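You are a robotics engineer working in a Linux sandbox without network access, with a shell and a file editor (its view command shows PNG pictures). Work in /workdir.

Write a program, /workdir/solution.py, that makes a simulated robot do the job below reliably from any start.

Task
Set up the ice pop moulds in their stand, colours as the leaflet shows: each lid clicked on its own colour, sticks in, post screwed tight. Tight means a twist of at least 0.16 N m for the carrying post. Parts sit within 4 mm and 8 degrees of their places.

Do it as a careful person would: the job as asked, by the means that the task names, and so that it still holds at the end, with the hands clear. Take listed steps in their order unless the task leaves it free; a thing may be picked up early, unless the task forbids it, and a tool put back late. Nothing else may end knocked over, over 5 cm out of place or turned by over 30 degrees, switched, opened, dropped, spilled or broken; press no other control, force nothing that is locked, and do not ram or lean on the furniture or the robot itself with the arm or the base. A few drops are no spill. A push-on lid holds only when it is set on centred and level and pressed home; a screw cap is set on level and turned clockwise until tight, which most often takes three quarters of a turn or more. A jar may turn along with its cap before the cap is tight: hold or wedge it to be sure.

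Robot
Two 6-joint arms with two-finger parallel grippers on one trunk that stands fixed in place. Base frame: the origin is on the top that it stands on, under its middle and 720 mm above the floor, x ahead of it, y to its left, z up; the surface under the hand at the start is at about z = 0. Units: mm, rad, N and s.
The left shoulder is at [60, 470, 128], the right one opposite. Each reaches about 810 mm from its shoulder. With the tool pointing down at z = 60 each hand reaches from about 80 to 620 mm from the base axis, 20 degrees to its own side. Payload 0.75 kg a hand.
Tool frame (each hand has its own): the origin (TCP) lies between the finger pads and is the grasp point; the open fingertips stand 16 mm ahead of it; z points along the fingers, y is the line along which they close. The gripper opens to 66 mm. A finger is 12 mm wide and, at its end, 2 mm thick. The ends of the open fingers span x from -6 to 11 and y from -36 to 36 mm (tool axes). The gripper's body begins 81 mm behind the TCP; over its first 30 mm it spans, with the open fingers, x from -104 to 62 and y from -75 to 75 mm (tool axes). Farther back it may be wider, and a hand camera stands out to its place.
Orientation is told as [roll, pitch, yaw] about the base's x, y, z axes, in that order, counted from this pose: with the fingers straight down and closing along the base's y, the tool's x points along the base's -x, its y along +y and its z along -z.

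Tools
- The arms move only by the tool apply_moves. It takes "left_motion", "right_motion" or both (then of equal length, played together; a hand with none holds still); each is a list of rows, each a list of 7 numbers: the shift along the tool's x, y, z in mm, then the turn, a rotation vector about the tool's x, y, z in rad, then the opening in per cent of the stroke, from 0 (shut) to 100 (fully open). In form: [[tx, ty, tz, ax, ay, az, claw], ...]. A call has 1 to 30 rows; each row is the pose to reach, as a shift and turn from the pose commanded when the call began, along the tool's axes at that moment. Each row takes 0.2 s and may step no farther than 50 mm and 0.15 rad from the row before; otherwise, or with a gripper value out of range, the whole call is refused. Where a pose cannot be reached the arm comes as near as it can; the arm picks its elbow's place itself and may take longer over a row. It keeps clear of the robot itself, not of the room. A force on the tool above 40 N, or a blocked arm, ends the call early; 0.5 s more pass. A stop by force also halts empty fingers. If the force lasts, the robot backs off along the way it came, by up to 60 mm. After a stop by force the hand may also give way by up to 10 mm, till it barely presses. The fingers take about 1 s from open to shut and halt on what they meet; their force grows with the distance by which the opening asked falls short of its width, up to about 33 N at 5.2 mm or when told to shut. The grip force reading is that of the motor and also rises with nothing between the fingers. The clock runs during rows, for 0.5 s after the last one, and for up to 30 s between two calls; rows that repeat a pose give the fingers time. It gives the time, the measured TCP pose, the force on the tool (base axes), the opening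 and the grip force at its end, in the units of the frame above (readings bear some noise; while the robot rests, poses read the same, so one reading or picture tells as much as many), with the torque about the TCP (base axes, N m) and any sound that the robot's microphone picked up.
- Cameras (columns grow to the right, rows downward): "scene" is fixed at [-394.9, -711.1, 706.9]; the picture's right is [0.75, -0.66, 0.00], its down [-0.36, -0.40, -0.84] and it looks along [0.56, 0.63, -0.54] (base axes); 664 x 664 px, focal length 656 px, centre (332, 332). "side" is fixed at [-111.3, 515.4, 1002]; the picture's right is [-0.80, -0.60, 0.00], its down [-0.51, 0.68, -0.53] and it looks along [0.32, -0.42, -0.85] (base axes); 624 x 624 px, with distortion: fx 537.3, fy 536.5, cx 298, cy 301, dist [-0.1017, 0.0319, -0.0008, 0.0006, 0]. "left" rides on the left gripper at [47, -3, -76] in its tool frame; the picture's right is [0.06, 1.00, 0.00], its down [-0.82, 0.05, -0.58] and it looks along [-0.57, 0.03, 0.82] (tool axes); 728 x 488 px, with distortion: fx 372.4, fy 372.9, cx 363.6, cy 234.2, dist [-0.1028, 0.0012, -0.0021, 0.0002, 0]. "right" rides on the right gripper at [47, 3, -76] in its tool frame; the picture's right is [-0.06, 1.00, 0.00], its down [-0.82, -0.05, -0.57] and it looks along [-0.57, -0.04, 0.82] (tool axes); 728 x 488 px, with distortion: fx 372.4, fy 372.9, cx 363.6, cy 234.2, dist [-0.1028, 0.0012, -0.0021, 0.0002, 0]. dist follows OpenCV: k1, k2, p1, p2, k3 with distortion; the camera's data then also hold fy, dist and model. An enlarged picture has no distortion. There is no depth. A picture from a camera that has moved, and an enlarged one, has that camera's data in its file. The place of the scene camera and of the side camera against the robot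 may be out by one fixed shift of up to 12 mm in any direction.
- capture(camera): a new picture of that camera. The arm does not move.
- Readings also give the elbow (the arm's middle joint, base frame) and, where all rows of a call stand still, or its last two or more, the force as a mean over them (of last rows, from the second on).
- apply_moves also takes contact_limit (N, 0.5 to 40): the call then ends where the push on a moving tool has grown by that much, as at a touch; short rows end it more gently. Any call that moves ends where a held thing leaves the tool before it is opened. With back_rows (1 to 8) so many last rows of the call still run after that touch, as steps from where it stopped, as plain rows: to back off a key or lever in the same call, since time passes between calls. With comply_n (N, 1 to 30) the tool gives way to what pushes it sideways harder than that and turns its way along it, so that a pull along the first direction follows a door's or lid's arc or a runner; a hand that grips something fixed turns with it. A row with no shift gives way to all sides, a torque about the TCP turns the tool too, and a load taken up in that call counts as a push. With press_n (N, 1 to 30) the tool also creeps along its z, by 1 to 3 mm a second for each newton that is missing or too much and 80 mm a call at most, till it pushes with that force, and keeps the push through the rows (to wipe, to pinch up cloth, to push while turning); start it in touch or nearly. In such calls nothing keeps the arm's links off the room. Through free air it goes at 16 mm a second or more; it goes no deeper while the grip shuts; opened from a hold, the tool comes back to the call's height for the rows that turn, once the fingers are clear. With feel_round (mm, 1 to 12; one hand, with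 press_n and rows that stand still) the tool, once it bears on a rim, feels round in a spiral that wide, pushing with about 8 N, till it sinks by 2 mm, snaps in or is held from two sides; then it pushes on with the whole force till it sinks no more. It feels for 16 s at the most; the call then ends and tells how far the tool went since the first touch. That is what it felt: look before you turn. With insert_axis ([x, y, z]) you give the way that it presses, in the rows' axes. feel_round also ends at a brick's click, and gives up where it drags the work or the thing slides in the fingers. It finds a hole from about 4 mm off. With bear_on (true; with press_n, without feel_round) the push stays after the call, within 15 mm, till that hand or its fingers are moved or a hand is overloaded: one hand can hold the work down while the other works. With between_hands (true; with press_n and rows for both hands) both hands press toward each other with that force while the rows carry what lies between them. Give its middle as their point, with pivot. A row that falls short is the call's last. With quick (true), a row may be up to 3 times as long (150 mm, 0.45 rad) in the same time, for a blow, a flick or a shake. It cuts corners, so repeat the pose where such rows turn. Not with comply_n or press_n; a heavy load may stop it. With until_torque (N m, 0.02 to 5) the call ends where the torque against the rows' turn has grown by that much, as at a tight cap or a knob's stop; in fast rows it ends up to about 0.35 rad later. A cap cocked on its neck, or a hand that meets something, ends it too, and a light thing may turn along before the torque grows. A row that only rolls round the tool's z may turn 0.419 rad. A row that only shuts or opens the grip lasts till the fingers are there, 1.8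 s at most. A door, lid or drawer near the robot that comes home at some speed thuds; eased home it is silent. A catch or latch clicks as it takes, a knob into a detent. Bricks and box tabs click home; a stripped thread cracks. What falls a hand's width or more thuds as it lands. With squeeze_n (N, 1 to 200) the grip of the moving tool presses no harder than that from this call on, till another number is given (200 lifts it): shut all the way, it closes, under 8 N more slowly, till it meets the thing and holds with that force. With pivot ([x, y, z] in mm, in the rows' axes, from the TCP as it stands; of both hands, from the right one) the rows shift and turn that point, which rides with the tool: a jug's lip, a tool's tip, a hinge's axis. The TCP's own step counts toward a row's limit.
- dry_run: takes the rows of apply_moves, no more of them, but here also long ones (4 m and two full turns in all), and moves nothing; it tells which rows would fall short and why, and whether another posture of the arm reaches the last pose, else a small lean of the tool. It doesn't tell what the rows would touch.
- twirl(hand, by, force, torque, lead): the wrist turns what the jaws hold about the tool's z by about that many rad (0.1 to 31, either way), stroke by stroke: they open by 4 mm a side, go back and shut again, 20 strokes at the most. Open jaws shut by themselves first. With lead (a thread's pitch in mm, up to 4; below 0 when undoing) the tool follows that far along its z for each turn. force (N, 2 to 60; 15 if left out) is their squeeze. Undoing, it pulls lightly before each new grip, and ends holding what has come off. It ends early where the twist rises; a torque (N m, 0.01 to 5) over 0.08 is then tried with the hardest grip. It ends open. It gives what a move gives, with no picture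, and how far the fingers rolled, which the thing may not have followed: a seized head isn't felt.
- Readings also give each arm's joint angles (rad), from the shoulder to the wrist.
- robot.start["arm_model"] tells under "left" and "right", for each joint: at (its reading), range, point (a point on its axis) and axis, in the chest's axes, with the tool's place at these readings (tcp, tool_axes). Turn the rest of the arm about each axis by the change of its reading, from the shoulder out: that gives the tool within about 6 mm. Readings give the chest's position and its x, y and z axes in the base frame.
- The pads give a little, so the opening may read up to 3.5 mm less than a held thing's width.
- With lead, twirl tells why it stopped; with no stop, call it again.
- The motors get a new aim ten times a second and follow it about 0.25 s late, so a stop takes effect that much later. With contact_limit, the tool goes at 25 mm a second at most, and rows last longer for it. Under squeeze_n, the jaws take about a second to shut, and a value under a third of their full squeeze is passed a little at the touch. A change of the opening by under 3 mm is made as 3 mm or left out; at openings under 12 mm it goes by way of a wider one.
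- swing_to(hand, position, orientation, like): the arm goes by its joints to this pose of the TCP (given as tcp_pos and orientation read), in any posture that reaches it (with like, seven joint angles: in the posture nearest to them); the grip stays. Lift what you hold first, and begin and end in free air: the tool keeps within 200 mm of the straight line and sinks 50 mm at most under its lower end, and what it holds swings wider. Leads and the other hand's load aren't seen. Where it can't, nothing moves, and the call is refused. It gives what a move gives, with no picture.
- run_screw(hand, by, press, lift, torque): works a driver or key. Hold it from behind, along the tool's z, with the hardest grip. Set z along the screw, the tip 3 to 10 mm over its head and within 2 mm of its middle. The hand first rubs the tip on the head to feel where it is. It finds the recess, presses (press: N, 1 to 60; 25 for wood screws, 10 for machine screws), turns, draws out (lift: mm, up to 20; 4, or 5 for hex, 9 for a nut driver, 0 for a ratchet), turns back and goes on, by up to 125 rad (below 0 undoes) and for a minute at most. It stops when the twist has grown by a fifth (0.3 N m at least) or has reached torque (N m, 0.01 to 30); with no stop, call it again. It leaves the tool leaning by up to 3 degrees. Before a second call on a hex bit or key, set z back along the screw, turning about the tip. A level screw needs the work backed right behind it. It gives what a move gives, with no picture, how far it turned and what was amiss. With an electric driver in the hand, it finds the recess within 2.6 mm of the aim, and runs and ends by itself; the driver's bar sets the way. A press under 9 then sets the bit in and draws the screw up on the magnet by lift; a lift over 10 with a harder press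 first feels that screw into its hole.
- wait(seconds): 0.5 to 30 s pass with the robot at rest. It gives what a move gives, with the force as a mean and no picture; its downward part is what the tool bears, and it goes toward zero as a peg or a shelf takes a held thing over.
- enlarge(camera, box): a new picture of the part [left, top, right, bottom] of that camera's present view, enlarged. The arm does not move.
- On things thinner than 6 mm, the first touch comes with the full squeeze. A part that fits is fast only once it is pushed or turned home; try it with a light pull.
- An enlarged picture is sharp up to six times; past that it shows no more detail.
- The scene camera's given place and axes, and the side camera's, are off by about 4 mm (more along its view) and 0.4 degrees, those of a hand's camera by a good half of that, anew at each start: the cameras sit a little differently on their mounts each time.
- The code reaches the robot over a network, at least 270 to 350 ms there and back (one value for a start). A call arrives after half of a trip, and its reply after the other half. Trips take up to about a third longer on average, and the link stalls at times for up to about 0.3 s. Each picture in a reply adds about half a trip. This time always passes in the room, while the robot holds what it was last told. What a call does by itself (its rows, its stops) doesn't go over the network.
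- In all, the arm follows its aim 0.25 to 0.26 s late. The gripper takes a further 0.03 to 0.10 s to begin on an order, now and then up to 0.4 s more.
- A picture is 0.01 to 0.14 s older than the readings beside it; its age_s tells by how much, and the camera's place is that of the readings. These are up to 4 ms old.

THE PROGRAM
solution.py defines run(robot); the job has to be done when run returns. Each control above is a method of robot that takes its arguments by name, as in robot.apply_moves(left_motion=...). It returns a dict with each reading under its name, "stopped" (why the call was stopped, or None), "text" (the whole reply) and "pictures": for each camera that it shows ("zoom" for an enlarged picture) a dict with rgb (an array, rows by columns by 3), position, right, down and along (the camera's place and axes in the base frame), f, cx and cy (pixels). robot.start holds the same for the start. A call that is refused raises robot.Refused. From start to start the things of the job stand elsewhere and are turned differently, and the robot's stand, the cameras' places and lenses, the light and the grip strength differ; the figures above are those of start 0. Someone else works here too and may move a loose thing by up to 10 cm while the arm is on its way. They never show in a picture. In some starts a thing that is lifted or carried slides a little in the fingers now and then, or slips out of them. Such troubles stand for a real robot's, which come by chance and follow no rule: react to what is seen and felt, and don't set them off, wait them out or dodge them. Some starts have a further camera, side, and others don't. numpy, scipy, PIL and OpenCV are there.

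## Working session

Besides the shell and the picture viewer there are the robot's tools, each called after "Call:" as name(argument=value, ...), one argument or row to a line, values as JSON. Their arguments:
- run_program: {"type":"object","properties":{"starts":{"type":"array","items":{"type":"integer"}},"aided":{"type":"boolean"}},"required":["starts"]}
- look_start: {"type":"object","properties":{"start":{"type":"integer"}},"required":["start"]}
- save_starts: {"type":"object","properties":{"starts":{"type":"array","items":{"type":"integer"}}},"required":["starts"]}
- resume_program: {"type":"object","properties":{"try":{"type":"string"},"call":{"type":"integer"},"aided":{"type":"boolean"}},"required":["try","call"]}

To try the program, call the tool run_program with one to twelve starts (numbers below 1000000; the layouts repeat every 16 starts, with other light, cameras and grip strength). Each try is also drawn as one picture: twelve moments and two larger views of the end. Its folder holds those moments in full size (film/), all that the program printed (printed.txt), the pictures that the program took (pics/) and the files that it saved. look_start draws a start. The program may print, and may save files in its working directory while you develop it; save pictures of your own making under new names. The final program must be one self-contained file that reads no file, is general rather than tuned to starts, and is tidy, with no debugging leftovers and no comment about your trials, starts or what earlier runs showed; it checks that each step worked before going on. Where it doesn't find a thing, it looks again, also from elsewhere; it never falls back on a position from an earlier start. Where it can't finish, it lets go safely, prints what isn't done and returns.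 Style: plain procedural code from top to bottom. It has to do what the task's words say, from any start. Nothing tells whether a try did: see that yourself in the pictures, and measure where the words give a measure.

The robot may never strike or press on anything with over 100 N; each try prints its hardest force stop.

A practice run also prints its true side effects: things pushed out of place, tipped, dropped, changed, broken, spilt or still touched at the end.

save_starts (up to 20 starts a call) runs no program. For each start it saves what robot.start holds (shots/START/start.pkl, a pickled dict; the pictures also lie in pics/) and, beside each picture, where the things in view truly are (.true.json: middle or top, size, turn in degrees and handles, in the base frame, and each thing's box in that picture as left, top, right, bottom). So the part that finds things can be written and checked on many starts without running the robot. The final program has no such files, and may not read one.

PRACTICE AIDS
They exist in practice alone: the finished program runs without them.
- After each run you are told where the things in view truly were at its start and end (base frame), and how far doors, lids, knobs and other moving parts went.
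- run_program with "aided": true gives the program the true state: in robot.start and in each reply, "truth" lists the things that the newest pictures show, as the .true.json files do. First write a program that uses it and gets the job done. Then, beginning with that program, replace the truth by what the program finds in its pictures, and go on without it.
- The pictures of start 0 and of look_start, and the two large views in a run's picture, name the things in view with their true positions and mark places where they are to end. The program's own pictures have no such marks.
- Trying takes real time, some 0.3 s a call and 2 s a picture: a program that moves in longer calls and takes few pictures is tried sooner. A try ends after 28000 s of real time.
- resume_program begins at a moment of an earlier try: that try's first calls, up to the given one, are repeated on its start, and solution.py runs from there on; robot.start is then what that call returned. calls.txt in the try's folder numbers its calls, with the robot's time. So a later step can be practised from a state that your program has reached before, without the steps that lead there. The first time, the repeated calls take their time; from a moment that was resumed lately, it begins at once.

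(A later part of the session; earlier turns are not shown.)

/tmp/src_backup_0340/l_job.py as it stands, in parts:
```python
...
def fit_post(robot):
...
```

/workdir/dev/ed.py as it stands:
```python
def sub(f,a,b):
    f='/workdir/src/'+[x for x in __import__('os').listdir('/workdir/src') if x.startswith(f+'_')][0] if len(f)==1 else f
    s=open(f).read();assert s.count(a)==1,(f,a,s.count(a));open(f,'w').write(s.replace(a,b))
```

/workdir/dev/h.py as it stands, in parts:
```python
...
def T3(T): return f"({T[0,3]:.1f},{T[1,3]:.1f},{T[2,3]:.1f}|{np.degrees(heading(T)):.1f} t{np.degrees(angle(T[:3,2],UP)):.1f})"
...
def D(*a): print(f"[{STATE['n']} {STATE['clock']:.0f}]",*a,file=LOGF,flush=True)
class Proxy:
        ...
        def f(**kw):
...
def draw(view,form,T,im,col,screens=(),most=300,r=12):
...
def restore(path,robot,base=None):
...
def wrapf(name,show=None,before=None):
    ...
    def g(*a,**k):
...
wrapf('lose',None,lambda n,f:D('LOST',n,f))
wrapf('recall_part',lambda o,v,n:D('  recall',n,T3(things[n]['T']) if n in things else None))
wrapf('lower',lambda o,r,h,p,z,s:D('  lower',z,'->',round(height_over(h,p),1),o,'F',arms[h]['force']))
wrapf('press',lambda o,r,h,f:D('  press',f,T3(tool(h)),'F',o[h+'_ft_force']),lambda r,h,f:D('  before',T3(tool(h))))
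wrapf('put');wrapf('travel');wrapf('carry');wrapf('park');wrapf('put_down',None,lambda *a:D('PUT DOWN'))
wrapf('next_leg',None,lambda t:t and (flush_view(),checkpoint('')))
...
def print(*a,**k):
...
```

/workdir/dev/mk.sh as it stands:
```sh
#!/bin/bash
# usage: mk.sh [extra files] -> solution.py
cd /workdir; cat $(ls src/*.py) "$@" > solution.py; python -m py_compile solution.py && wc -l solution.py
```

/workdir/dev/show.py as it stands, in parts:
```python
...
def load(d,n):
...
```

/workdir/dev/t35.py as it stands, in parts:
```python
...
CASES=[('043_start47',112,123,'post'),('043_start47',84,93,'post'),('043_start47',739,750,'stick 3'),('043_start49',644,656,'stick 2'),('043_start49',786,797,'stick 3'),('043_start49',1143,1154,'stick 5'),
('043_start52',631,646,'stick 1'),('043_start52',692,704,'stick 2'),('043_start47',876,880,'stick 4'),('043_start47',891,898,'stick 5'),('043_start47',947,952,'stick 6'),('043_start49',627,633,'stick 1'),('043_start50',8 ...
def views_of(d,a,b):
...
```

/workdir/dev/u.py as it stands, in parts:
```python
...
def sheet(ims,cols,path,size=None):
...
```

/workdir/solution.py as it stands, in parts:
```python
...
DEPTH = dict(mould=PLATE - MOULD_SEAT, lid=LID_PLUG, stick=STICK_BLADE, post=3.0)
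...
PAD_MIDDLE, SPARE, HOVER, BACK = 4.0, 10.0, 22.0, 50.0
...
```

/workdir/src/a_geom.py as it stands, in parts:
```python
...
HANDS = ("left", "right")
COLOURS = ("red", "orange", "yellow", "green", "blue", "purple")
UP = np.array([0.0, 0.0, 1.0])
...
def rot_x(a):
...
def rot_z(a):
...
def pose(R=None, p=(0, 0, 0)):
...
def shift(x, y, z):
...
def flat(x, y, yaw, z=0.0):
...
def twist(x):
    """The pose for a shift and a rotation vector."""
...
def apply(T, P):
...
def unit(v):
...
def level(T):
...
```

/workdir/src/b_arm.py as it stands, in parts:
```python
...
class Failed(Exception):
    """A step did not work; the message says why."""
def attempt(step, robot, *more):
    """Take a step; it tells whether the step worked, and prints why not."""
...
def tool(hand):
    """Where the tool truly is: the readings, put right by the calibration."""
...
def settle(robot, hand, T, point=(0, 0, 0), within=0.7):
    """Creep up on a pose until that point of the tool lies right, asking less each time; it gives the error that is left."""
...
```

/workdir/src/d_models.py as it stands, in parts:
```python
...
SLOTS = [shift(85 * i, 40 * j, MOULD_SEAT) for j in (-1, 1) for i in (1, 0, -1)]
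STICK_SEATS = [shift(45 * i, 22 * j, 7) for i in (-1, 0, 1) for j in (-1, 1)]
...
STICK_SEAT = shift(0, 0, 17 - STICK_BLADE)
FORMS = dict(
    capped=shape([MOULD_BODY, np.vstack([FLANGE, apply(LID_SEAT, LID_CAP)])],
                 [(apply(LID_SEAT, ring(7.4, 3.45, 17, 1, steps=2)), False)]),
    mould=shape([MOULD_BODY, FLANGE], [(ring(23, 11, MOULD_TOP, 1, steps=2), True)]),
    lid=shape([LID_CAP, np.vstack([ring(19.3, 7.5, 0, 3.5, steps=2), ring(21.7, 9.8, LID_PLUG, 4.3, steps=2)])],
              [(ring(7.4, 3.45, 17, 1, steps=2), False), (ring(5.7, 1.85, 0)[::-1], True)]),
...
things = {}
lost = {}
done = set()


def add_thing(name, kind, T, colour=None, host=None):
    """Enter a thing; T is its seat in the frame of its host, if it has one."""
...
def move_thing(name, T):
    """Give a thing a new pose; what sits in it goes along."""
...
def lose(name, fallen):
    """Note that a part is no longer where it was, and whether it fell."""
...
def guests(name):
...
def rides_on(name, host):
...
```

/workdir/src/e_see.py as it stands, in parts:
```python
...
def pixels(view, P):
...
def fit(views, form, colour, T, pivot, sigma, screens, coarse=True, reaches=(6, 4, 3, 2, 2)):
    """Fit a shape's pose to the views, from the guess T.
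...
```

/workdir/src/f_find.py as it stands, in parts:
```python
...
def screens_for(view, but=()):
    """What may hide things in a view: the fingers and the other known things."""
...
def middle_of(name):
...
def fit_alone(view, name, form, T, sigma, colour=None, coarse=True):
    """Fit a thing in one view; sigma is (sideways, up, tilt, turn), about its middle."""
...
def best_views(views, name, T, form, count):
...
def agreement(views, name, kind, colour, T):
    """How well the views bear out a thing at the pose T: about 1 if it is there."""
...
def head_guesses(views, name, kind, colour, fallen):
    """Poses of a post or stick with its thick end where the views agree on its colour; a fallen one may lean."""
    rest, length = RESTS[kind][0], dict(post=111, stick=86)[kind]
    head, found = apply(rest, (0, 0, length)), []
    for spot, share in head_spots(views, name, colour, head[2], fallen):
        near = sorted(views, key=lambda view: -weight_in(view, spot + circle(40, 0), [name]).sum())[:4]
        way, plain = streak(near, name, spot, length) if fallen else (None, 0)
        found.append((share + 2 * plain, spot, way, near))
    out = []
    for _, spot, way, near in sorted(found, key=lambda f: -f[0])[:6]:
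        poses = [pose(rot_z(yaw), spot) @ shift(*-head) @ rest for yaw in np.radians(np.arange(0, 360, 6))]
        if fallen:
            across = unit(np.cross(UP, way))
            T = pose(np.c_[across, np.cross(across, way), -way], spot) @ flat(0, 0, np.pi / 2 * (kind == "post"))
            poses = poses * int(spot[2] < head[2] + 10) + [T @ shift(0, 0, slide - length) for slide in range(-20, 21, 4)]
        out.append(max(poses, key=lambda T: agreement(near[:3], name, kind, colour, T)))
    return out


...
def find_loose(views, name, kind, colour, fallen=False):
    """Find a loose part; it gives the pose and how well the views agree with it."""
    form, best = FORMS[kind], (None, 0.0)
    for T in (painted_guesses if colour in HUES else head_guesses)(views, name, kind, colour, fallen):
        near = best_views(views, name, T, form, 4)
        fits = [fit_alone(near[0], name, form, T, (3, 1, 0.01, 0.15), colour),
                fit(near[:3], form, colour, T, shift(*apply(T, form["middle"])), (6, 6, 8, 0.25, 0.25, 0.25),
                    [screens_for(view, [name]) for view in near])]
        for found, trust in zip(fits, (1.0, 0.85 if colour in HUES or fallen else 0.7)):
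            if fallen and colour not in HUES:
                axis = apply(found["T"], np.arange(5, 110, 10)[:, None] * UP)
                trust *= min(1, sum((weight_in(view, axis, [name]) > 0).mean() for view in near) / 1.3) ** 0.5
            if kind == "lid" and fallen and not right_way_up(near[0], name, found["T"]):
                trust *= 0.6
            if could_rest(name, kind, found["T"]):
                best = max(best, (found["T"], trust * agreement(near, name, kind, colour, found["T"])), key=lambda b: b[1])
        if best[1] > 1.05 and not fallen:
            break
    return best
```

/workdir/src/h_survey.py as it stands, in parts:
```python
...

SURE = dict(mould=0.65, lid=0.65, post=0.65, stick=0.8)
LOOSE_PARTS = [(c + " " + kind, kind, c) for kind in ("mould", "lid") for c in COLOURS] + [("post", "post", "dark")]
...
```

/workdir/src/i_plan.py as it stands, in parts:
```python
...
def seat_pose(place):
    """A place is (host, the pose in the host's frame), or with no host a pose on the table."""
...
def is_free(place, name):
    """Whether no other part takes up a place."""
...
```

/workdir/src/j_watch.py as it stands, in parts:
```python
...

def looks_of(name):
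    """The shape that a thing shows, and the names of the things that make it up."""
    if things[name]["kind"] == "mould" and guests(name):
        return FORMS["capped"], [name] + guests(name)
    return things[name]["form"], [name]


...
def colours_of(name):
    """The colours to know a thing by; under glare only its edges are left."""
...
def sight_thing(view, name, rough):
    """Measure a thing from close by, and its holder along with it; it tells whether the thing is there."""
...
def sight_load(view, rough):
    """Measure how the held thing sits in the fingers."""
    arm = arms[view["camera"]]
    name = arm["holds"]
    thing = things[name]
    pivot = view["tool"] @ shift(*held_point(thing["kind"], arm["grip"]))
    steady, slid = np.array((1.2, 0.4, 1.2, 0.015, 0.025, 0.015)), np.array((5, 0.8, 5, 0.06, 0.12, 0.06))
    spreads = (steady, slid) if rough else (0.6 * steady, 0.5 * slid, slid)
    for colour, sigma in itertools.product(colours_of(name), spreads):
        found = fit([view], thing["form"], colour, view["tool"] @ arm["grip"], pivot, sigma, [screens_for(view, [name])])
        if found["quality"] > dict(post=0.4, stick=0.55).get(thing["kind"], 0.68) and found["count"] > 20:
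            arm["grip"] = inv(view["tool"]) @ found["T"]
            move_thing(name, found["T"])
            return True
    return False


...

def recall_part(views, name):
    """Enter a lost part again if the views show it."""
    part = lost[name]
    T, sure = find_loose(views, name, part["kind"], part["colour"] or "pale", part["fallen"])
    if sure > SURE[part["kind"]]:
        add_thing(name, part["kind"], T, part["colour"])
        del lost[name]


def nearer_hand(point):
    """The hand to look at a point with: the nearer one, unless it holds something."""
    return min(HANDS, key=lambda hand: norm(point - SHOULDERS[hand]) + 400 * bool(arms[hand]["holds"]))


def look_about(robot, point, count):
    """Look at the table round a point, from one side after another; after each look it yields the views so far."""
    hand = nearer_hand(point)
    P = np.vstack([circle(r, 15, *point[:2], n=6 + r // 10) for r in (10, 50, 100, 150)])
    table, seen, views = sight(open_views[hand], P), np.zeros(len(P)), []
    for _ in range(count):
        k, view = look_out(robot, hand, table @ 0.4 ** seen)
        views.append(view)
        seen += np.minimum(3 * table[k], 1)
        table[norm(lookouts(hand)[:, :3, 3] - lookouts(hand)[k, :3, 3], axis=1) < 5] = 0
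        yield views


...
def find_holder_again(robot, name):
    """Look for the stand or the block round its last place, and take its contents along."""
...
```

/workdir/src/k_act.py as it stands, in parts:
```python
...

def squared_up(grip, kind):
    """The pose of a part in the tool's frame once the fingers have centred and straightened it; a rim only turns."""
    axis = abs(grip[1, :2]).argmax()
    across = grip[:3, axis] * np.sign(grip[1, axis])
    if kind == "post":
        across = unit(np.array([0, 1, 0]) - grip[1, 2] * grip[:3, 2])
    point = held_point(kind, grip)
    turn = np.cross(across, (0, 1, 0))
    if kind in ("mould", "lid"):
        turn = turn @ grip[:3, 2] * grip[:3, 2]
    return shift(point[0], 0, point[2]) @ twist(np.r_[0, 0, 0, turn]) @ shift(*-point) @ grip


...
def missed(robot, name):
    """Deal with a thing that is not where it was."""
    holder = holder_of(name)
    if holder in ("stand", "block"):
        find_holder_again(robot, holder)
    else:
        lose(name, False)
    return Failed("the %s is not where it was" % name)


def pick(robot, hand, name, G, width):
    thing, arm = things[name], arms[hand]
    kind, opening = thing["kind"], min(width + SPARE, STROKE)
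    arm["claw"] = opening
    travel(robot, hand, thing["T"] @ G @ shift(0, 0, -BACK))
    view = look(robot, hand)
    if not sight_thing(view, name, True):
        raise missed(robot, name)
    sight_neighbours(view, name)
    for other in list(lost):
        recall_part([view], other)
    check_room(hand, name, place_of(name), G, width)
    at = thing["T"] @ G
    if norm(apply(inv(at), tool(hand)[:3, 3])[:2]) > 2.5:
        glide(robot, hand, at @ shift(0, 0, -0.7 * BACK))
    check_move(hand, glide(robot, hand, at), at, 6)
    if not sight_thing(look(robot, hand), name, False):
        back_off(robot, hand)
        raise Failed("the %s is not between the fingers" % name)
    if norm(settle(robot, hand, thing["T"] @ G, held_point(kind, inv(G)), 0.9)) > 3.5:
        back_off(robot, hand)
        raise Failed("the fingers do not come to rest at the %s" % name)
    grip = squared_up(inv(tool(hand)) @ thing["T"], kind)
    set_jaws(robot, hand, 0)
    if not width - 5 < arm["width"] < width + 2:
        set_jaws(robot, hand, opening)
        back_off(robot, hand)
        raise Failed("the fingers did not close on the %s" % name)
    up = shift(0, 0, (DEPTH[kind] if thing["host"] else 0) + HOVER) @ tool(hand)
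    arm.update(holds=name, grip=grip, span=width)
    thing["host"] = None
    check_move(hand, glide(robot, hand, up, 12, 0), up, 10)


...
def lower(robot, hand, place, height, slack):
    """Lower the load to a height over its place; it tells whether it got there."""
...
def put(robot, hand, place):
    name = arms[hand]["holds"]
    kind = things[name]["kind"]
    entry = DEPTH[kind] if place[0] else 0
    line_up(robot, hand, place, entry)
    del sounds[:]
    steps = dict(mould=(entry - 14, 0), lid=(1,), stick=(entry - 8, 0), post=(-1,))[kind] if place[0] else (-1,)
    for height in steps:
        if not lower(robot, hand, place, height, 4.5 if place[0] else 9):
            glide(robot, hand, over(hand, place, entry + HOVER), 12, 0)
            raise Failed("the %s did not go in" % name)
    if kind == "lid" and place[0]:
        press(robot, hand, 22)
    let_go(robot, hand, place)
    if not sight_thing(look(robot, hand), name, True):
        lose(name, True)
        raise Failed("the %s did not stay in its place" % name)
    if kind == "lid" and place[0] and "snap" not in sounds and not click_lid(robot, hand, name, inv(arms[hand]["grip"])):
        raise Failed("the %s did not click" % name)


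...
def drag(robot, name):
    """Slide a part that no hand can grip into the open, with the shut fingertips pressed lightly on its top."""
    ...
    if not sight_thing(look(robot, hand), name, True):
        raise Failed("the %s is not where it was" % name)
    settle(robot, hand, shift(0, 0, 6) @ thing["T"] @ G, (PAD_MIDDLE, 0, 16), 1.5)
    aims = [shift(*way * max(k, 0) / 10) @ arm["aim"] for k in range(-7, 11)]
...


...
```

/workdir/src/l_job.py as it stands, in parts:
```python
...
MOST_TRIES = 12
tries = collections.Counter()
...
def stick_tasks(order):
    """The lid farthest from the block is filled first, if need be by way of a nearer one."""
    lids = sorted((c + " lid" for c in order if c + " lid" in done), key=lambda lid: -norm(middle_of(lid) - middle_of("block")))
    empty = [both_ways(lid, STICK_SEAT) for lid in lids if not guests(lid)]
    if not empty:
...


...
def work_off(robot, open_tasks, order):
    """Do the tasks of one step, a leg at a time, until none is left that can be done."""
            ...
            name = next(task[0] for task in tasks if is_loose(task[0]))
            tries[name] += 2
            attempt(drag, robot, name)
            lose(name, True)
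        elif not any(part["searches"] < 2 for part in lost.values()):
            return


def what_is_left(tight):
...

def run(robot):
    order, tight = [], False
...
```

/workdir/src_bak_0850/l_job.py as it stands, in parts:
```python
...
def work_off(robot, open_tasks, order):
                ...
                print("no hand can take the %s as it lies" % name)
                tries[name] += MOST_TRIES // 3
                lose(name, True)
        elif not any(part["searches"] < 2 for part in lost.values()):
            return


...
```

View /workdir/v/a.png

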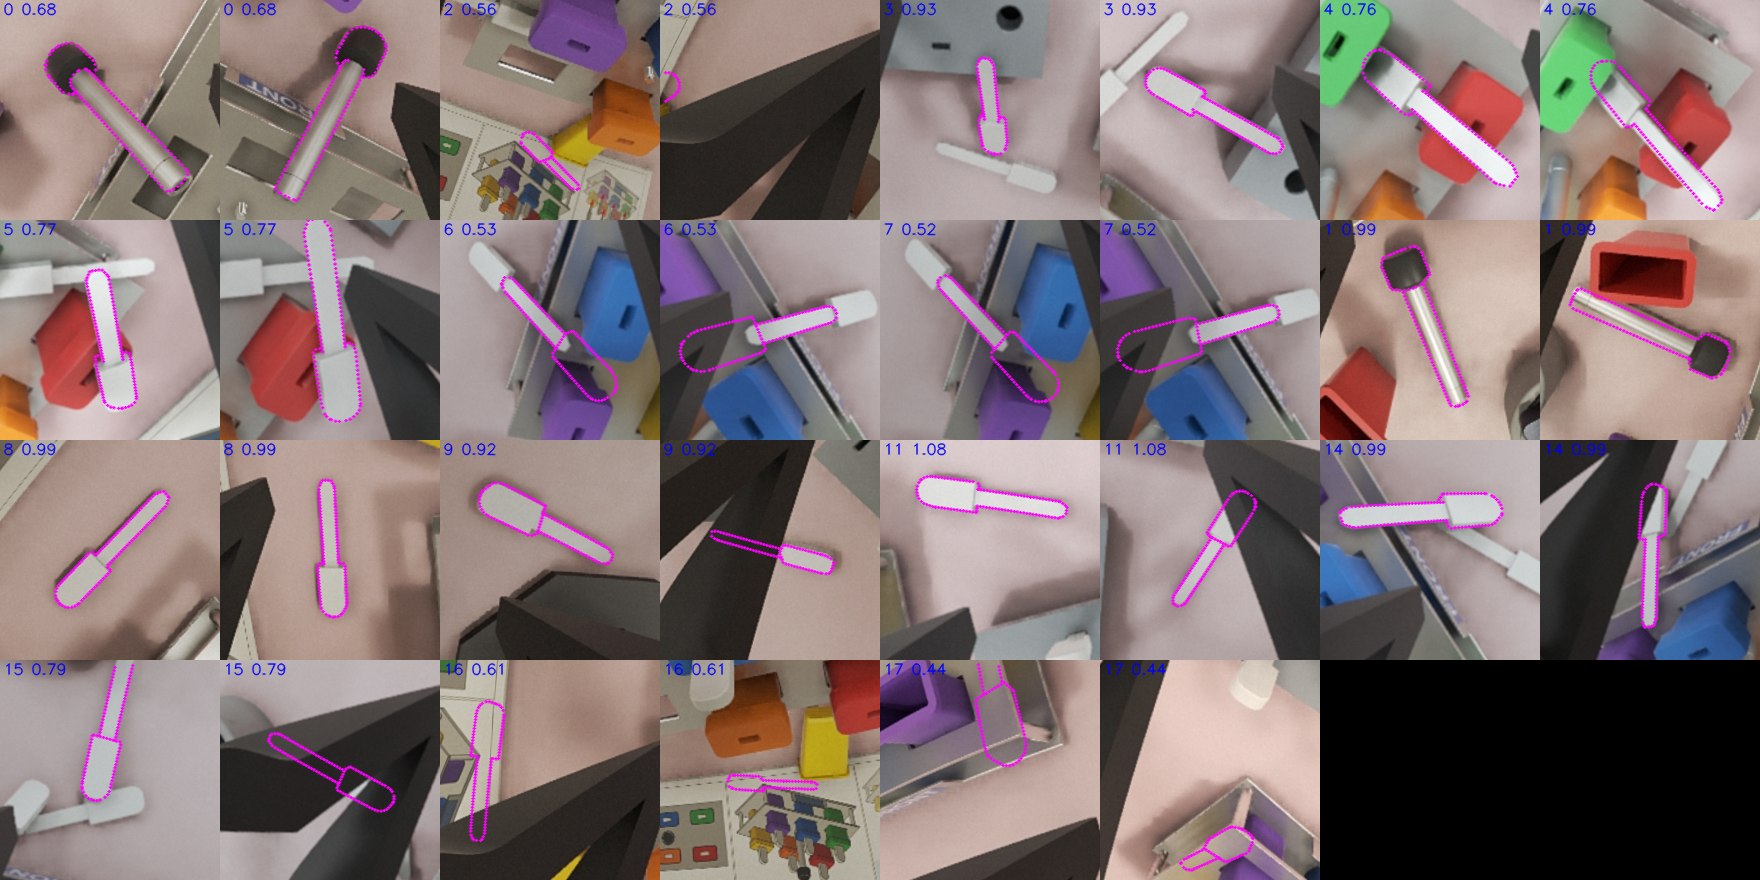

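```bash
cd /workdir && cat > /tmp/e6.py <<'EOF'
exec(open('/workdir/dev/ed.py').read())
sub('f','''        poses = [pose(rot_z(yaw), spot) @ shift(*-head) @ rest for yaw in np.radians(np.arange(0, 360, 6))]
        if fallen:
            across = unit(np.cross(UP, way))
            T = pose(np.c_[across, np.cross(across, way), -way], spot) @ flat(0, 0, np.pi / 2 * (kind == "post"))
            poses = poses * int(spot[2] < head[2] + 10) + [T @ shift(0, 0, slide - length) for slide in range(-20, 21, 4)]
''','''        if spot[2] < head[2] + 10 and abs(way[2]) < 0.2:
            poses = [flat(*spot[:2], yaw, head[2]) @ shift(*-head) @ rest for yaw in np.radians(np.arange(0, 360, 6))]
        else:
            across = unit(np.cross(UP, way))
            T = pose(np.c_[across, np.cross(across, way), -way], spot) @ flat(0, 0, np.pi / 2 * (kind == "post"))
            poses = [T @ shift(0, 0, slide - length) @ end for slide in range(-32, 33, 4)
                     for end in (np.eye(4), pose(rot_x(np.pi), (0, 0, 108)))]
''')
sub('f','if fallen else (None, 0)','if fallen else (np.zeros(3), 0)')
sub('f','''            if kind == "lid" and fallen''','''            trust *= 0.8 ** sum(norm(apply(found["T"], form["middle"]) - spot) < 15 for spot in doubts[name])
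            if kind == "lid" and fallen''')
sub('d','lost = {}\n','lost = {}\ndoubts = collections.defaultdict(list)\n')
sub('j','''    part = lost[name]
    T, sure = find_loose(views, name, part["kind"], part["colour"] or "pale", part["fallen"])
    if sure > SURE[part["kind"]]:
        add_thing(name, part["kind"], T, part["colour"])
        del lost[name]
''','''    part = lost[name]
    kind, colour = part["kind"], part["colour"] or "pale"
    T, sure = find_loose(views, name, kind, colour, part["fallen"])
    place = None, T
    for seat in free_seats(name, kind) if part["fallen"] else ():
        near = best_views(views, name, seat_pose(seat), part["form"], 3)
        T = fit_alone(near[0], name, part["form"], seat_pose(seat), (3, 1.5, 0.04, 0.05), colour)["T"]
        sure, place = max((sure, place), (agreement(near, name, kind, colour, T), seat), key=lambda b: b[0])
    if sure > SURE[kind]:
        add_thing(name, kind, place[1], part["colour"], place[0])
        del lost[name]
''')
sub('j','''def recall_part(views, name):''','''def free_seats(name, kind):
    """The seats into which a lost part may have dropped."""
    lids = [(colour + " lid", STICK_SEAT) for colour in COLOURS if colour + " lid" in done]
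    seats = dict(mould=[("stand", T) for T in SLOTS], stick=[("block", T) for T in STICK_SEATS] + lids)
    return [seat for seat in seats.get(kind, ()) if seat[0] in things and is_free(seat, name)]


def recall_part(views, name):''')
s=open('/workdir/src/j_watch.py').read().rstrip('\n')+'''


def mould_lean(view, name, slot):
    """The twist about its slot by which a mould stands off upright, as a list that is empty if the view does not show it."""
    form, but = looks_of(name)
    T = things["stand"]["T"] @ slot
    found = fit([view], form, things[name]["colour"], T, T @ shift(0, 0, DEPTH["mould"]), (0.9, 0.9, 0.6, 0.12, 0.08, 0.03),
                [screens_for(view, [other for other in things if rides_on(other, name)])])
    return [found["x"]] if found["quality"] > 0.6 and found["count"] > 30 else []


def inspect_stand(robot):
    """Look at the stand from several sides; a mould that leans in its slot is to be put in anew."""
    slots = {name: things[name]["seat"] for name in guests("stand") if name in done and name != "post"}
    leans = {name: [] for name in slots}
    for views in look_about(robot, things["stand"]["T"][:3, 3], 4):
        if sight_thing(views[-1], "stand", True):
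            for name, slot in slots.items():
                leans[name] += mould_lean(views[-1], name, slot)
    for name, slot in slots.items():
        if len(leans[name]) > 1 and norm(np.median(leans[name], axis=0)[3:5]) > 0.08:
            print("the %s leans" % name)
            plate = shift(0, 0, DEPTH["mould"])
            things[name]["seat"] = slot @ plate @ twist(np.median(leans[name], axis=0)) @ inv(plate)
            move_thing(name, things["stand"]["T"] @ things[name]["seat"])
            done.discard(name)


'''
open('/workdir/src/j_watch.py','w').write(s)
sub('h','stick=0.8)','stick=0.72)')
sub('h','post=0.65','post=0.62')
EOF
python /tmp/e6.py; cat > dev/t37.py <<'EOF'
exec(open('/workdir/dev/t35.py').read())
for k in (16,2,3,4,5,6,7,17,14):
    d,a,b,name=CASES[k];V=views_of(d,a,b);out=collections.defaultdict(list)
    for v in V:
        if not sight_thing(v,'stand',True): out['stand'].append('x');continue
        for m in guests('stand'):
            if m!='post':
                r=mould_lean(v,m,things[m]['seat']);out[m].append('%.0f,%.0f'%tuple(np.degrees(r[0][3:5])) if r else '-')
    print(k,{m[:3]:' '.join(o) for m,o in out.items()},flush=True)
for k in (16,17,2,6):
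    d,a,b,name=CASES[k];V=views_of(d,a,b);c=pickle.load(open(f'/workdir/runs/{d}/v{sorted(int(f[-8:-4]) for f in glob.glob(f"/workdir/runs/{d}/v*.pkl") if int(f[-8:-4])>=a)[0]:04d}.pkl','rb'));done.clear();done.update(c['done'])
    things.pop(name,None);o=[]
    for n in (2,4):
      o=[]
      for seat in free_seats(name,'stick'):
        near=best_views(V[:n],name,seat_pose(seat),FORMS['stick'],3)
        T=fit_alone(near[0],name,FORMS['stick'],seat_pose(seat),(3,1.5,0.04,0.05),'pale')['T'];o.append((seat[0][:3],round(float(agreement(near,name,'stick','pale',T)),2)))
      print(k,n,o)
EOF
python dev/t37.py & python dev/t35.py a 0 2 3 4 5 6 7 15; wait
```

```text
16 {'red': '- -0,0 -2,0 1,-1', 'ora': '-1,1 -1,0 -1,-1 -1,-1', 'gre': '1,1 2,-2 - 0,-1', 'pur': '- -0,-1 0,1 2,1', 'blu': '0,0 2,-2 - 1,0'}
2 {'red': '- - 0,-0 -', 'ora': '- -1,0 -0,-0 -', 'gre': '- - - -', 'pur': '-1,-2 1,-1 1,0 -0,-1', 'blu': '- - -18,-1 -'}
3 {'ora': '- - 1,-4 -1,1', 'yel': '- 1,-1 1,0 0,1', 'gre': '- - - -0,1', 'blu': '- - - 0,-1', 'pur': '0,-1 - 1,-1 0,0', 'red': '- - - -'}
4 {'ora': '1,-1 2,2 - 0,1', 'yel': '- - - -', 'gre': '2,-1 1,-1 0,-1 2,0', 'blu': '-1,1 -2,-3 - -2,-0', 'pur': '3,2 - - -', 'red': '0,-1 1,-2 - 1,-0'}
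5 {'ora': '-0,1 2,1 - 0,1', 'yel': '- - - -', 'gre': '- -16,-2 -17,-1 -16,1', 'blu': '-0,-6 -2,-2 - -1,0', 'pur': '-0,6 - - -', 'red': '- - - 13,-1'}
6 {'red': '1,0 1,-1 1,1 -2,-2', 'ora': '- 0,-1 - -3,-1', 'yel': '- -0,3 -1,1 -2,0', 'gre': '-1,-1 -3,0 -2,-1 -1,-0', 'pur': '1,0 2,1 1,-0 -', 'blu': '1,2 -1,-0 1,-0 1,1'}
7 {'red': '1,-0 1,-1 1,1', 'ora': '- 0,-0 -', 'yel': '- -0,3 -', 'gre': '-1,-1 -3,-1 -2,-1', 'pur': '1,-0 2,1 1,-0', 'blu': '1,1 -1,-1 2,-1'}
17 {'red': '- - -', 'yel': '- - -', 'gre': '- - -', 'blu': '- - -', 'pur': '0,-0 - -', 'sta': 'x'}
14 {'red': '-1,0 -', 'ora': '- -', 'yel': '- -', 'gre': '-2,0 -2,0', 'pur': '1,2 3,0', 'blu': '1,0 -0,0'}
0 47 post 2: 0.45 (250.1,-32.1,7.7|-123.6 t86.0) 6s | 3: 0.43 (130.8,-3.0,8.7|-15.0 t67.5) 9s | 4: 0.68 (223.8,-20.7,88.4|-22.2 t133.7) 9s
16 2 [('blo', 0.0), ('red', 0.04), ('ora', 0.16), ('gre', 0.01), ('blu', 0.38), ('pur', 0.38)]
16 4 [('blo', 0.0), ('red', 0.04), ('ora', 0.04), ('gre', 0.01), ('blu', 0.46), ('pur', 0.13)]
17 2 [('blo', 0.54), ('red', 0.0), ('gre', 0.0), ('blu', 0.0)]
17 4 [('blo', 0.59), ('red', 0.0), ('gre', 0.0), ('blu', 0.0)]
2 2 [('blo', 0.02), ('blo', 0.07), ('blo', 0.08), ('ora', 0.04), ('gre', 0.0), ('blu', 0.0), ('pur', -0.05)]
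2 4 [('blo', 0.01), ('blo', 0.06), ('blo', 0.11), ('ora', 0.1), ('gre', 0.01), ('blu', 0.36), ('pur', 0.08)]
6 2 [('blo', 0.0), ('red', -0.04), ('ora', 0.31), ('yel', 0.06), ('gre', -0.02), ('blu', 0.0), ('pur', 0.24)]
6 4 [('blo', 0.28), ('red', -0.02), ('ora', 0.24), ('yel', 0.08), ('gre', -0.03), ('blu', -0.01), ('pur', 0.12)]
2 47 stick 3 2: 0.65 (267.6,-161.7,65.5|-0.1 t92.5) 6s | 3: 0.72 (266.9,-161.5,64.4|-179.7 t89.1) 8s | 4: 0.56 (498.2,-55.1,18.8|169.2 t74.8) 8s
3 49 stick 2 2: 0.93 (272.3,-214.7,47.5|-78.9 t116.2) 6s | 3: 0.95 (271.9,-214.9,48.3|99.0 t116.3) 8s | 4: 0.93 (271.7,-215.0,49.3|-82.4 t116.5) 8s
4 49 stick 3 2: 0.86 (334.6,102.6,130.6|91.4 t134.8) 5s | 3: 0.80 (334.7,102.7,130.7|91.9 t130.1) 6s | 4: 0.76 (333.2,103.2,132.8|91.4 t134.8) 8s
5 49 stick 5 2: 0.93 (281.8,168.4,110.1|-133.3 t95.7) 6s | 3: 0.72 (281.8,168.4,110.1|-133.3 t95.8) 7s | 4: 0.77 (280.9,166.4,116.6|-133.3 t99.9) 8s
6 52 stick 1 2: 0.81 (214.1,-16.5,75.7|-107.8 t130.0) 5s | 3: 0.78 (214.1,-16.5,75.7|-107.9 t130.0) 6s | 4: 1.03 (214.1,-16.6,76.8|-108.8 t135.8) 8s
7 52 stick 2 2: 0.81 (213.5,-16.2,75.6|-108.0 t130.1) 5s | 3: 0.82 (213.5,-16.2,75.6|-108.0 t130.1) 7s
15 52 stick 5 2: 0.83 (28.8,45.0,3.8|-89.0 t90.0) 6s
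```

```bash
cd /workdir && cat > dev/t38.py <<'EOF'
exec(open('/workdir/dev/t35.py').read())
ims=[]
for k,host in ((16,'blue lid'),(17,'block')):
    d,a,b,name=CASES[k];V=views_of(d,a,b);c=pickle.load(open(f'/workdir/runs/{d}/v{sorted(int(f[-8:-4]) for f in glob.glob(f"/workdir/runs/{d}/v*.pkl") if int(f[-8:-4])>=a)[0]:04d}.pkl','rb'));done.clear();done.update(c['done'])
    things.pop(name,None);seat=[s for s in free_seats(name,'stick') if s[0]==host][0];print(T3(c['lost'][name]['T']),T3(seat_pose(seat)))
    for v in V:
        f=fit_alone(v,name,FORMS['stick'],seat_pose(seat),(3,1.5,0.04,0.05),'pale');T=f['T'];g=fit_alone(v,name,FORMS['stick'],seat_pose(seat),(3,8,0.04,0.05),None)
        print(k,f['quality'],f['count'],f['x'][:3],agreement([v],name,'stick','pale',T),'|',g['quality'],g['count'],g['x'][:3])
        im=draw(v,FORMS['stick'],T,most=80,r=10,screens=screens_for(v));c=pixels(v,apply(T,(0,0,86))).astype(int).clip((70,70),(658,418))
        ims.append(cv2.resize(im[c[1]-70:c[1]+70,c[0]-70:c[0]+70],None,fx=1.5,fy=1.5))
sheet(ims,8,'/workdir/v/a.png')
EOF
python dev/t38.py
```

```text
(260.6,-6.8,128.9|-88.8 t1.3) (233.1,-27.0,40.4|89.9 t0.4)
16 0.625 30 [ 0.41 -3.16  0.02] 0.4904409 | 1.0 44 [-2.45 -2.34 -3.09]
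16 0.3877551020408163 19 [-0.45 -3.05 -0.63] 0.6248032 | 1.0 44 [-2.05  0.58 -5.34]
16 0.6956521739130435 16 [ 0.   -2.53  0.22] 0.6829857 | 1.0 22 [-1.14 -2.58 -1.41]
16 1.0 47 [-1.5  -1.81 -1.  ] 0.9206808 | 1.0 47 [-1.52 -1.84 -1.67]
(59.0,-143.1,127.5|-78.6 t2.5) (56.2,-151.4,7.3|-78.5 t0.0)
17 0.3333333333333333 20 [ 1.5   0.37 -0.12] 0.40066174 | 0.8983050847457628 53 [-0.03  0.68 -3.18]
17 0.9803921568627451 50 [-0.2  -0.77  0.55] 1.0669079 | 0.9803921568627451 50 [-0.34 -0.82  1.51]
17 0.7058823529411765 48 [ 0.02 -1.89  0.03] 0.916093 | 0.9242424242424242 61 [ 0.19 -0.75 -1.11]
17 0.9016393442622951 55 [-1.45  1.46 -0.06] 1.0349758 | 0.9672131147540983 59 [-1.61  1.63  0.51]
```

View /workdir/v/a.png

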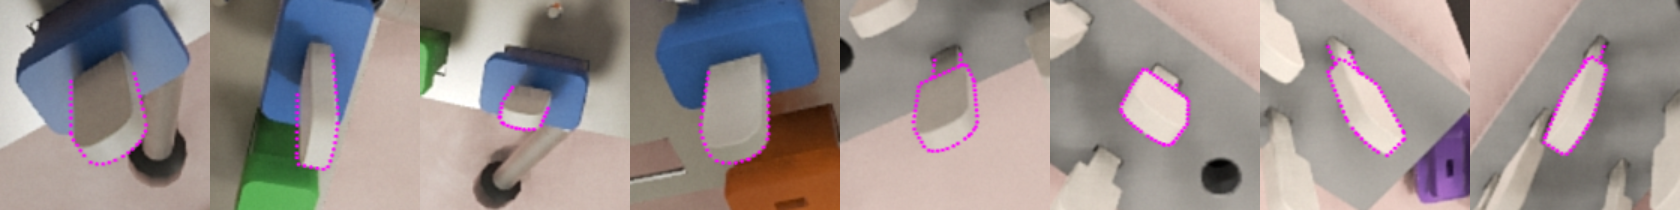

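```bash
cd /workdir && cat > dev/t38.py <<'EOF'
exec(open('/workdir/dev/t35.py').read())
for k in (16,17,2,3,4,5,6,14):
    d,a,b,name=CASES[k];V=views_of(d,a,b);c=pickle.load(open(f'/workdir/runs/{d}/v{sorted(int(f[-8:-4]) for f in glob.glob(f"/workdir/runs/{d}/v*.pkl") if int(f[-8:-4])>=a)[0]:04d}.pkl','rb'));done.clear();done.update(c['done'])
    things.pop(name,None);o=[]
    for seat in free_seats(name,'stick'):
        r=[]
        for v in V:
            g=fit_alone(v,name,FORMS['stick'],seat_pose(seat),(2.5,3,0.03,0.05),None)
            if g['quality'] and g['count']/g['quality']>20: r.append((g['quality'],agreement([v],name,'stick','pale',g['T'])))
        if len(r)>1: o.append(f"{seat[0][:3]} {len(r)} {np.mean(r,0)[0]:.2f} {np.mean(r,0)[1]:.2f}")
    print(k,' | '.join(o),flush=True)
EOF
python dev/t38.py
```

```text
16 red 2 0.60 0.13 | ora 4 0.52 0.18 | blu 4 0.99 0.71 | pur 2 0.50 0.17
17 blo 4 0.94 0.86
2 blo 2 0.13 0.06 | blo 3 0.22 0.10 | blo 4 0.31 0.09 | ora 2 0.41 0.11 | pur 3 0.23 0.13
3 blo 3 0.28 0.08 | blo 3 0.42 0.20 | yel 2 0.38 0.26
4 red 3 0.43 0.24 | gre 3 0.36 0.15
5 red 3 0.50 0.20 | ora 2 0.46 0.19 | gre 3 0.40 0.21
6 red 3 0.39 0.10 | gre 4 0.43 0.12 | blu 3 0.48 0.24 | pur 2 0.26 0.09
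14 gre 2 0.40 0.25
```

```bash
cd /workdir && cat > /tmp/e7.py <<'EOF'
exec(open('/workdir/dev/ed.py').read())
s=open('/workdir/src/j_watch.py').read()
a=s.index('def recall_part');b=s.index('def nearer_hand')
s=s[:a]+'''def sits_in(views, name, seat):
    """Whether a lost part's outline fits a seat in the views that show the seat."""
    part = lost[name]
    fits = [fit_alone(view, name, part["form"], seat_pose(seat), (2.5, 3, 0.03, 0.05), part["colour"])
            for view in best_views(views, name, seat_pose(seat), part["form"], 4)]
    qualities = [found["quality"] for found in fits if found["seen"] > 0.2]
    return len(qualities) > 1 and np.mean(qualities) > 0.78


def recall_part(views, name):
    """Enter a lost part again if the views show it; one that fell must be plainer the fewer they are."""
    part = lost[name]
    kind = part["kind"]
    for seat in free_seats(name, kind) if part["fallen"] else ():
        if sits_in(views, name, seat):
            add_thing(name, kind, seat[1], lost.pop(name)["colour"], seat[0])
            return
    T, sure = find_loose(views, name, kind, part["colour"] or "pale", part["fallen"])
    if sure > SURE[kind] + 0.06 * max(4 - len(views), 0) * part["fallen"]:
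        add_thing(name, kind, T, lost.pop(name)["colour"])


'''+s[b:]
open('/workdir/src/j_watch.py','w').write(s)
sub('j','table @ 0.4 ** seen)','table @ 0.4 ** seen * chance.uniform(0.8, 1, len(table)))')
sub('j','''def looks_of(name):''','''chance = np.random.default_rng(0)


def looks_of(name):''')
sub('j','''    for colour, sigma in itertools.product(colours_of(name), spreads):
        found = fit([view], thing["form"], colour, view["tool"] @ arm["grip"], pivot, sigma, [screens_for(view, [name])])
''','''    form, but = looks_of(name)
    for colour, sigma in itertools.product(colours_of(name), spreads):
        found = fit([view], form, colour, view["tool"] @ arm["grip"], pivot, sigma, [screens_for(view, but)])
''')
sub('j','''look_about(robot, things["stand"]["T"][:3, 3], 4):''','''look_about(robot, things["stand"]["T"][:3, 3], 5 if slots else 0):''')
sub('k','''        find_holder_again(robot, holder)
    else:
''','''        find_holder_again(robot, holder)
        if holder == "stand":
            inspect_stand(robot)
    else:
        doubts[name].append(middle_of(name))
''')
sub('k','''    for other in list(lost):
        recall_part([view], other)
''','''    for other in [other for other in lost if not lost[other]["fallen"]]:
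        recall_part([view], other)
''')
sub('k','''    up = shift(0, 0, (DEPTH[kind] if thing["host"] else 0) + HOVER) @ tool(hand)
''','''    out = (level(things[thing["host"]]["T"]) @ thing["seat"])[:3, 2] * (DEPTH[kind] + HOVER) if thing["host"] else HOVER * UP
    up = shift(*out) @ tool(hand)
''')
sub('k','''    steps = dict(mould=(entry - 14, 0), lid=(1,), stick=(entry - 8, 0), post=(-1,))[kind] if place[0] else (-1,)
    for height in steps:
        if not lower(robot, hand, place, height, 4.5 if place[0] else 9):
''','''    for height, slack in WAYS_IN[kind] if place[0] else [(-1, 9)]:
        if not lower(robot, hand, place, height, slack):
''')
sub('k','''def squared_up(grip, kind):''','''# The heights over its seat to which a part is lowered in turn, each with how far it may stay above.
WAYS_IN = dict(mould=[(DEPTH["mould"] - 14, 4.5), (0, 4.5)], lid=[(1, 4.5)],
               stick=[(DEPTH["stick"] - 8, 4.5), (0, 14)], post=[(-1, 4.5)])


def squared_up(grip, kind):''')
sub('k','''        raise Failed("the %s is not where it was" % name)
    settle(''','''        raise missed(robot, name)
    settle(''')
sub('l','''            tries[name] += 2
            attempt(drag, robot, name)
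            lose(name, True)
''','''            tries[name] += MOST_TRIES // 3
            attempt(drag, robot, name)
            if name in things:
                lose(name, True)
''')
sub('l','''    lids = sorted((c + " lid" for c in order if c + " lid" in done), key=lambda lid: -norm(middle_of(lid) - middle_of("block")))
''','''    lids = [c + " lid" for c in order if {c + " mould", c + " lid"} <= done]
    lids.sort(key=lambda lid: -norm(middle_of(lid) - middle_of("block")))
''')
s=open('/workdir/src/l_job.py').read()
a=s.index('def run(robot)')
s=s[:a]+'''def fit_post(robot, order):
    """Set the post on its stud and screw it tight; it tells whether that worked."""
    for _ in range(4):
        work_off(robot, post_tasks, order)
        if "post" in done and attempt(screw_post, robot):
            return True
    return False


def run(robot):
    order, tight = [], False
    for _ in range(3 if attempt(survey, robot, order) else 0):
        tight = tight or fit_post(robot, order)
        for open_tasks in (mould_tasks, lid_tasks, stick_tasks):
            work_off(robot, open_tasks, order)
        attempt(inspect_stand, robot)
        if not what_is_left(tight):
            break
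        tries.subtract(dict.fromkeys(tries, MOST_TRIES // 3))
        for part in lost.values():
            part["searches"] = 1
    for hand in HANDS:
        attempt(park, robot, hand)
    left = what_is_left(tight)
    print("not done: " + "; ".join(left) if left else "done")
'''
open('/workdir/src/l_job.py','w').write(s)
sub('/workdir/dev/h.py',"wrapf('put');","wrapf('plan_drag',lambda o,n:D('DRAG',n,T3(things[n]['T']),o and (o[0],(things[n]['T']@o[1])[:3,2].round(2),o[2].round())));wrapf('mould_lean',lambda o,v,n,s:o and D('  lean',n,np.degrees(o[0][3:5]).round(1)));wrapf('inspect_stand',None,lambda r:D('inspect'));wrapf('drag');wrapf('put');")
sub('/workdir/dev/h.py',"T3(things[n]['T']) if n in things else None))","(T3(things[n]['T'])+' '+str(things[n]['host'])) if n in things else None))")
EOF
python /tmp/e7.py; cat > dev/exp15.py <<'EOF'
def real_run(robot):
    restore('/workdir/runs/043_start47/ck0361.pkl',robot);STATE['fits']=1;order=STATE['extra']['order'];lost.clear();things.pop('post',None)
    for name in ('yellow mould','yellow mould','orange lid'):
        attempt(drag,robot,name);D('F',STATE['last']['left_ft_force'],STATE['last']['right_ft_force'],'expect',T3(things[name]['T']) if name in things else None)
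        if name in things: lose(name,True)
        attempt(find_again,robot,name)
EOF
dev/mk.sh dev/h.py dev/exp15.py; grep -n "post" runs/043_start47/dev.txt | sed -n '/^[0-9]*:\[2[5-9]/p;/^[0-9]*:\[3[0-6]/p' | head -5 | cut -c1-150
```

```text
2484 solution.py
243:[250 805]     fit post q0.80 n35 seen0.28 [ 2.7 -3.4 -0.6] [ 0.1  0.  -4.9]
244:[250 805]     fit post q0.70 n32 seen0.30 [ 2.6 -0.4 -6.9] [-9.2  1.3 -2.5]
245:[250 805]     fit post q0.37 n30 seen0.63 [-2.8 -2.  -0.7] [  0.    0.1 -13.9]
246:[250 805]     fit post q0.46 n37 seen0.67 [ 7.3 -1.5 -1.8] [ 4.6 14.5 12.7]
247:[250 805]     fit post q0.48 n32 seen0.78 [-3.9 -8.1 -2.2] [ 0.2  0.  -2. ]
```

```bash
cd /workdir && cat > dev/exp15.py <<'EOF'
def real_run(robot):
    restore('/workdir/runs/043_start47/ck0361.pkl',robot);STATE['fits']=0;order=STATE['extra']['order'];lost.clear();lose('post',True)
    attempt(find_again,robot,'post')
    for name in ('yellow mould','orange lid'):
        attempt(drag,robot,name);D('expect',T3(things[name]['T']) if name in things else None)
        if name in things: lose(name,True)
        attempt(find_again,robot,name)
    tries.clear();D('tight',fit_post(robot,order))
    work_off(robot,mould_tasks,order);inspect_stand(robot)
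wrapf('send',lambda o,r,h,a,**k:'press_n' in k and D('  pressed',T3(tool(h)),o[h+'_ft_force']),lambda r,h,a,**k:'press_n' in k and D('  from',T3(tool(h))))
EOF
dev/mk.sh dev/h.py dev/exp15.py
```

```text
2488 solution.py
```

Call:
resume_program(
  try="043_start47",
  call=361,
)

```text
start 47: the program ran to its end; ended at 1700 s after 249 calls; force stops 0; side effects: none; picture: runs/044_start47/film.png
truly, at the start (base frame, mm): red mould middle [104.0, 122.0, 44.0], turned 9.0 degrees; pop stick middle [260.0, -305.0, 61.0], turned -98.0 degrees; orange mould middle [156.0, 272.0, 44.0], turned 176.0 degrees; pop stick middle [254.0, -349.0, 61.0], turned -98.0 degrees; yellow mould middle [413.0, 40.0, 44.0], turned -155.0 degrees; pop stick middle [247.0, -394.0, 61.0], turned -98.0 degrees; green mould middle [443.0, 360.0, 44.0], turned -154.0 degrees; pop stick middle [216.0, -298.0, 61.0], turned -98.0 degrees; blue mould middle [411.0, 224.0, 44.0], turned 130.0 degrees; pop stick middle [210.0, -343.0, 61.0], turned -98.0 degrees; purple mould middle [108.0, -75.0, 44.0], turned -95.0 degrees; pop stick middle [204.0, -388.0, 61.0], turned -98.0 degrees; red lid middle [363.0, -370.0, 9.0], turned -76.0 degrees; orange lid middle [376.0, -451.0, 9.0], turned -162.0 degrees; yellow lid middle [342.0, -234.0, 9.0], turned -28.0 degrees; green lid middle [414.0, -211.0, 9.0], turned -76.0 degrees
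truly, at the end (base frame, mm): red mould middle [314.0, 55.0, 52.0], turned 90.0 degrees; pop stick middle [260.0, -305.0, 61.0], turned -98.0 degrees; orange mould middle [316.0, -29.0, 52.0], turned 90.0 degrees; pop stick middle [254.0, -349.0, 61.0], turned -98.0 degrees; yellow mould middle [314.0, -115.0, 52.0], turned -90.0 degrees; pop stick middle [247.0, -394.0, 61.0], turned -98.0 degrees; green mould middle [234.0, 56.0, 52.0], turned -90.0 degrees; pop stick middle [216.0, -298.0, 61.0], turned -98.0 degrees; blue mould middle [234.0, -30.0, 52.0], turned 90.0 degrees; pop stick middle [210.0, -343.0, 61.0], turned -98.0 degrees; purple mould middle [235.0, -114.0, 52.0], turned -90.0 degrees; pop stick middle [204.0, -388.0, 61.0], turned -98.0 degrees; red lid middle [363.0, -370.0, 9.0], turned -76.0 degrees; orange lid middle [371.0, -449.0, 9.0], turned -163.0 degrees; yellow lid middle [342.0, -234.0, 9.0], turned -28.0 degrees; green lid middle [414.0, -211.0, 9.0], turned -76.0 degrees
```

```bash
cd /workdir && grep -v -e CHECKPOINT -e settle -e 'load ' -e roll -e jaws -e 'post height' -e text -e 'torque grew' -e "stops so far" runs/044_start47/dev.txt | cut -c1-170 | grep -v -e '  lean' | head -90
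```

```text
[361 0] LOST post True
[361 0] find_again
[365 1050]   recall post (226.2,-52.0,45.4|-25.4 t105.1) None
[365 1050] DRAG yellow mould (413.6,29.3,7.7|-100.0 t85.7) ('left', array([-0.  , -0.3 , -0.96]), array([-42.,  42.,   0.]))
[369 1068]   from (465.0,23.3,45.1|90.3 t163.3)
[371 1073]   pressed (424.6,60.4,40.9|89.6 t161.9) [14.7, -14.9, 8.0]
[372 1075] expect (372.1,73.6,6.9|-99.9 t86.3)
[372 1075] LOST yellow mould True
[372 1075] find_again
[378 1090]   recall yellow mould (373.0,67.2,7.3|-100.2 t85.9) None
[378 1090] DRAG orange lid (375.3,-451.7,0.3|19.0 t0.3) ('right', array([-0., -0., -1.]), array([ -0., -60.,   0.]))
[383 1106]   from (379.5,-452.1,42.4|179.2 t178.2)
[385 1112]   pressed (379.5,-510.4,24.9|179.3 t178.3) [-5.5, 1.1, 5.2]
[386 1113] expect (374.9,-511.2,3.5|18.4 t1.4)
[386 1113] LOST orange lid True
[386 1113] find_again
[391 1124]   recall orange lid (371.9,-450.3,2.4|17.6 t0.1) None
[391 1124] plan post (226.2,-52.0,45.4|-25.4 t105.1) 5.3 right y68 stand (272.7,-27.4,68.8|135.4 t0.0)
[391 1124] pick
[402 1156] line_up
[406 1168] FAILED in line_up there is no room for that grip on the post
[406 1168] PRINT there is no room for that grip on the post
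[406 1168] plan post (284.9,-44.2,98.5|133.5 t10.2) 3.5 right y78 stand (274.4,-29.7,70.5|30.9 t0.8)
[406 1168] line_up
[412 1190] find_holder_again
[418 1212] inspect
[429 1238] FAILED in line_up the stand is not where it was
[429 1238] PRINT the stand is not where it was
[429 1238] PUT DOWN
[430 1246]   !! apply_moves stopped in row 3 (right hand): the force on the tool changed by as much as was asked; the commanded pose now lies on the row's line, as far al
[431 1247] let_go
[432 1248]   !! apply_moves None {'heard': 'thud, thud'}
[433 1251] LOST post True
[433 1251] find_again
[442 1278]   recall post (437.9,-554.6,8.7|-111.8 t86.2) None
[442 1278] plan post (437.9,-554.6,8.7|-111.8 t86.2) 3.9 right y68 stand (272.6,-29.2,67.7|45.2 t0.2)
[442 1278] pick
[450 1301] line_up
[465 1332]   lower -1 -> 10.3 False F [-1.4  1.   1.8]
[466 1334] FAILED in put the post did not go in
[466 1334] PRINT the post did not go in
[466 1334] plan post (272.5,-30.1,87.7|45.5 t1.0) 2.6 right y68 stand (275.2,-29.6,68.3|150.6 t0.1)
[466 1334] line_up
[482 1371]   lower -1 -> 0.6 True F [8.6 5.5 0.7]
[482 1371] let_go
[542 1519] tight True
[542 1519] plan yellow mould (373.0,67.2,7.3|-100.2 t85.9) 5.0 left x90 None (131.9,-22.0,9.3|150.0 t85.7)
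[542 1519] pick
[554 1556] line_up
[563 1578]   lower -1 -> -1.2 True F [-1.1 -6.2 -1.5]
[563 1578] let_go
[566 1581] plan yellow mould (132.0,-20.5,6.1|150.0 t85.4) 2.7 right x34 stand (313.3,-115.2,7.7|90.4 t0.1)
[566 1581] pick
[581 1630] line_up
[593 1659]   lower 37.0 -> 36.8 True F [8.9 6.5 1.6]
[594 1661]   lower 0 -> 0.7 True F [10.3  9.3  3.9]
[594 1661] let_go
[597 1666] inspect
[610 1699] END real 717s {'robot': '(0.0,0.0,0.0|0.0 t0.0)', 'stand': '(272.4,-28.7,-0.4|90.3 t0.0)', 'leaflet': '(501.2,-51.0,0.0|-3.9 t0.0)', 'block': '(230.0,-344.8,0.
```

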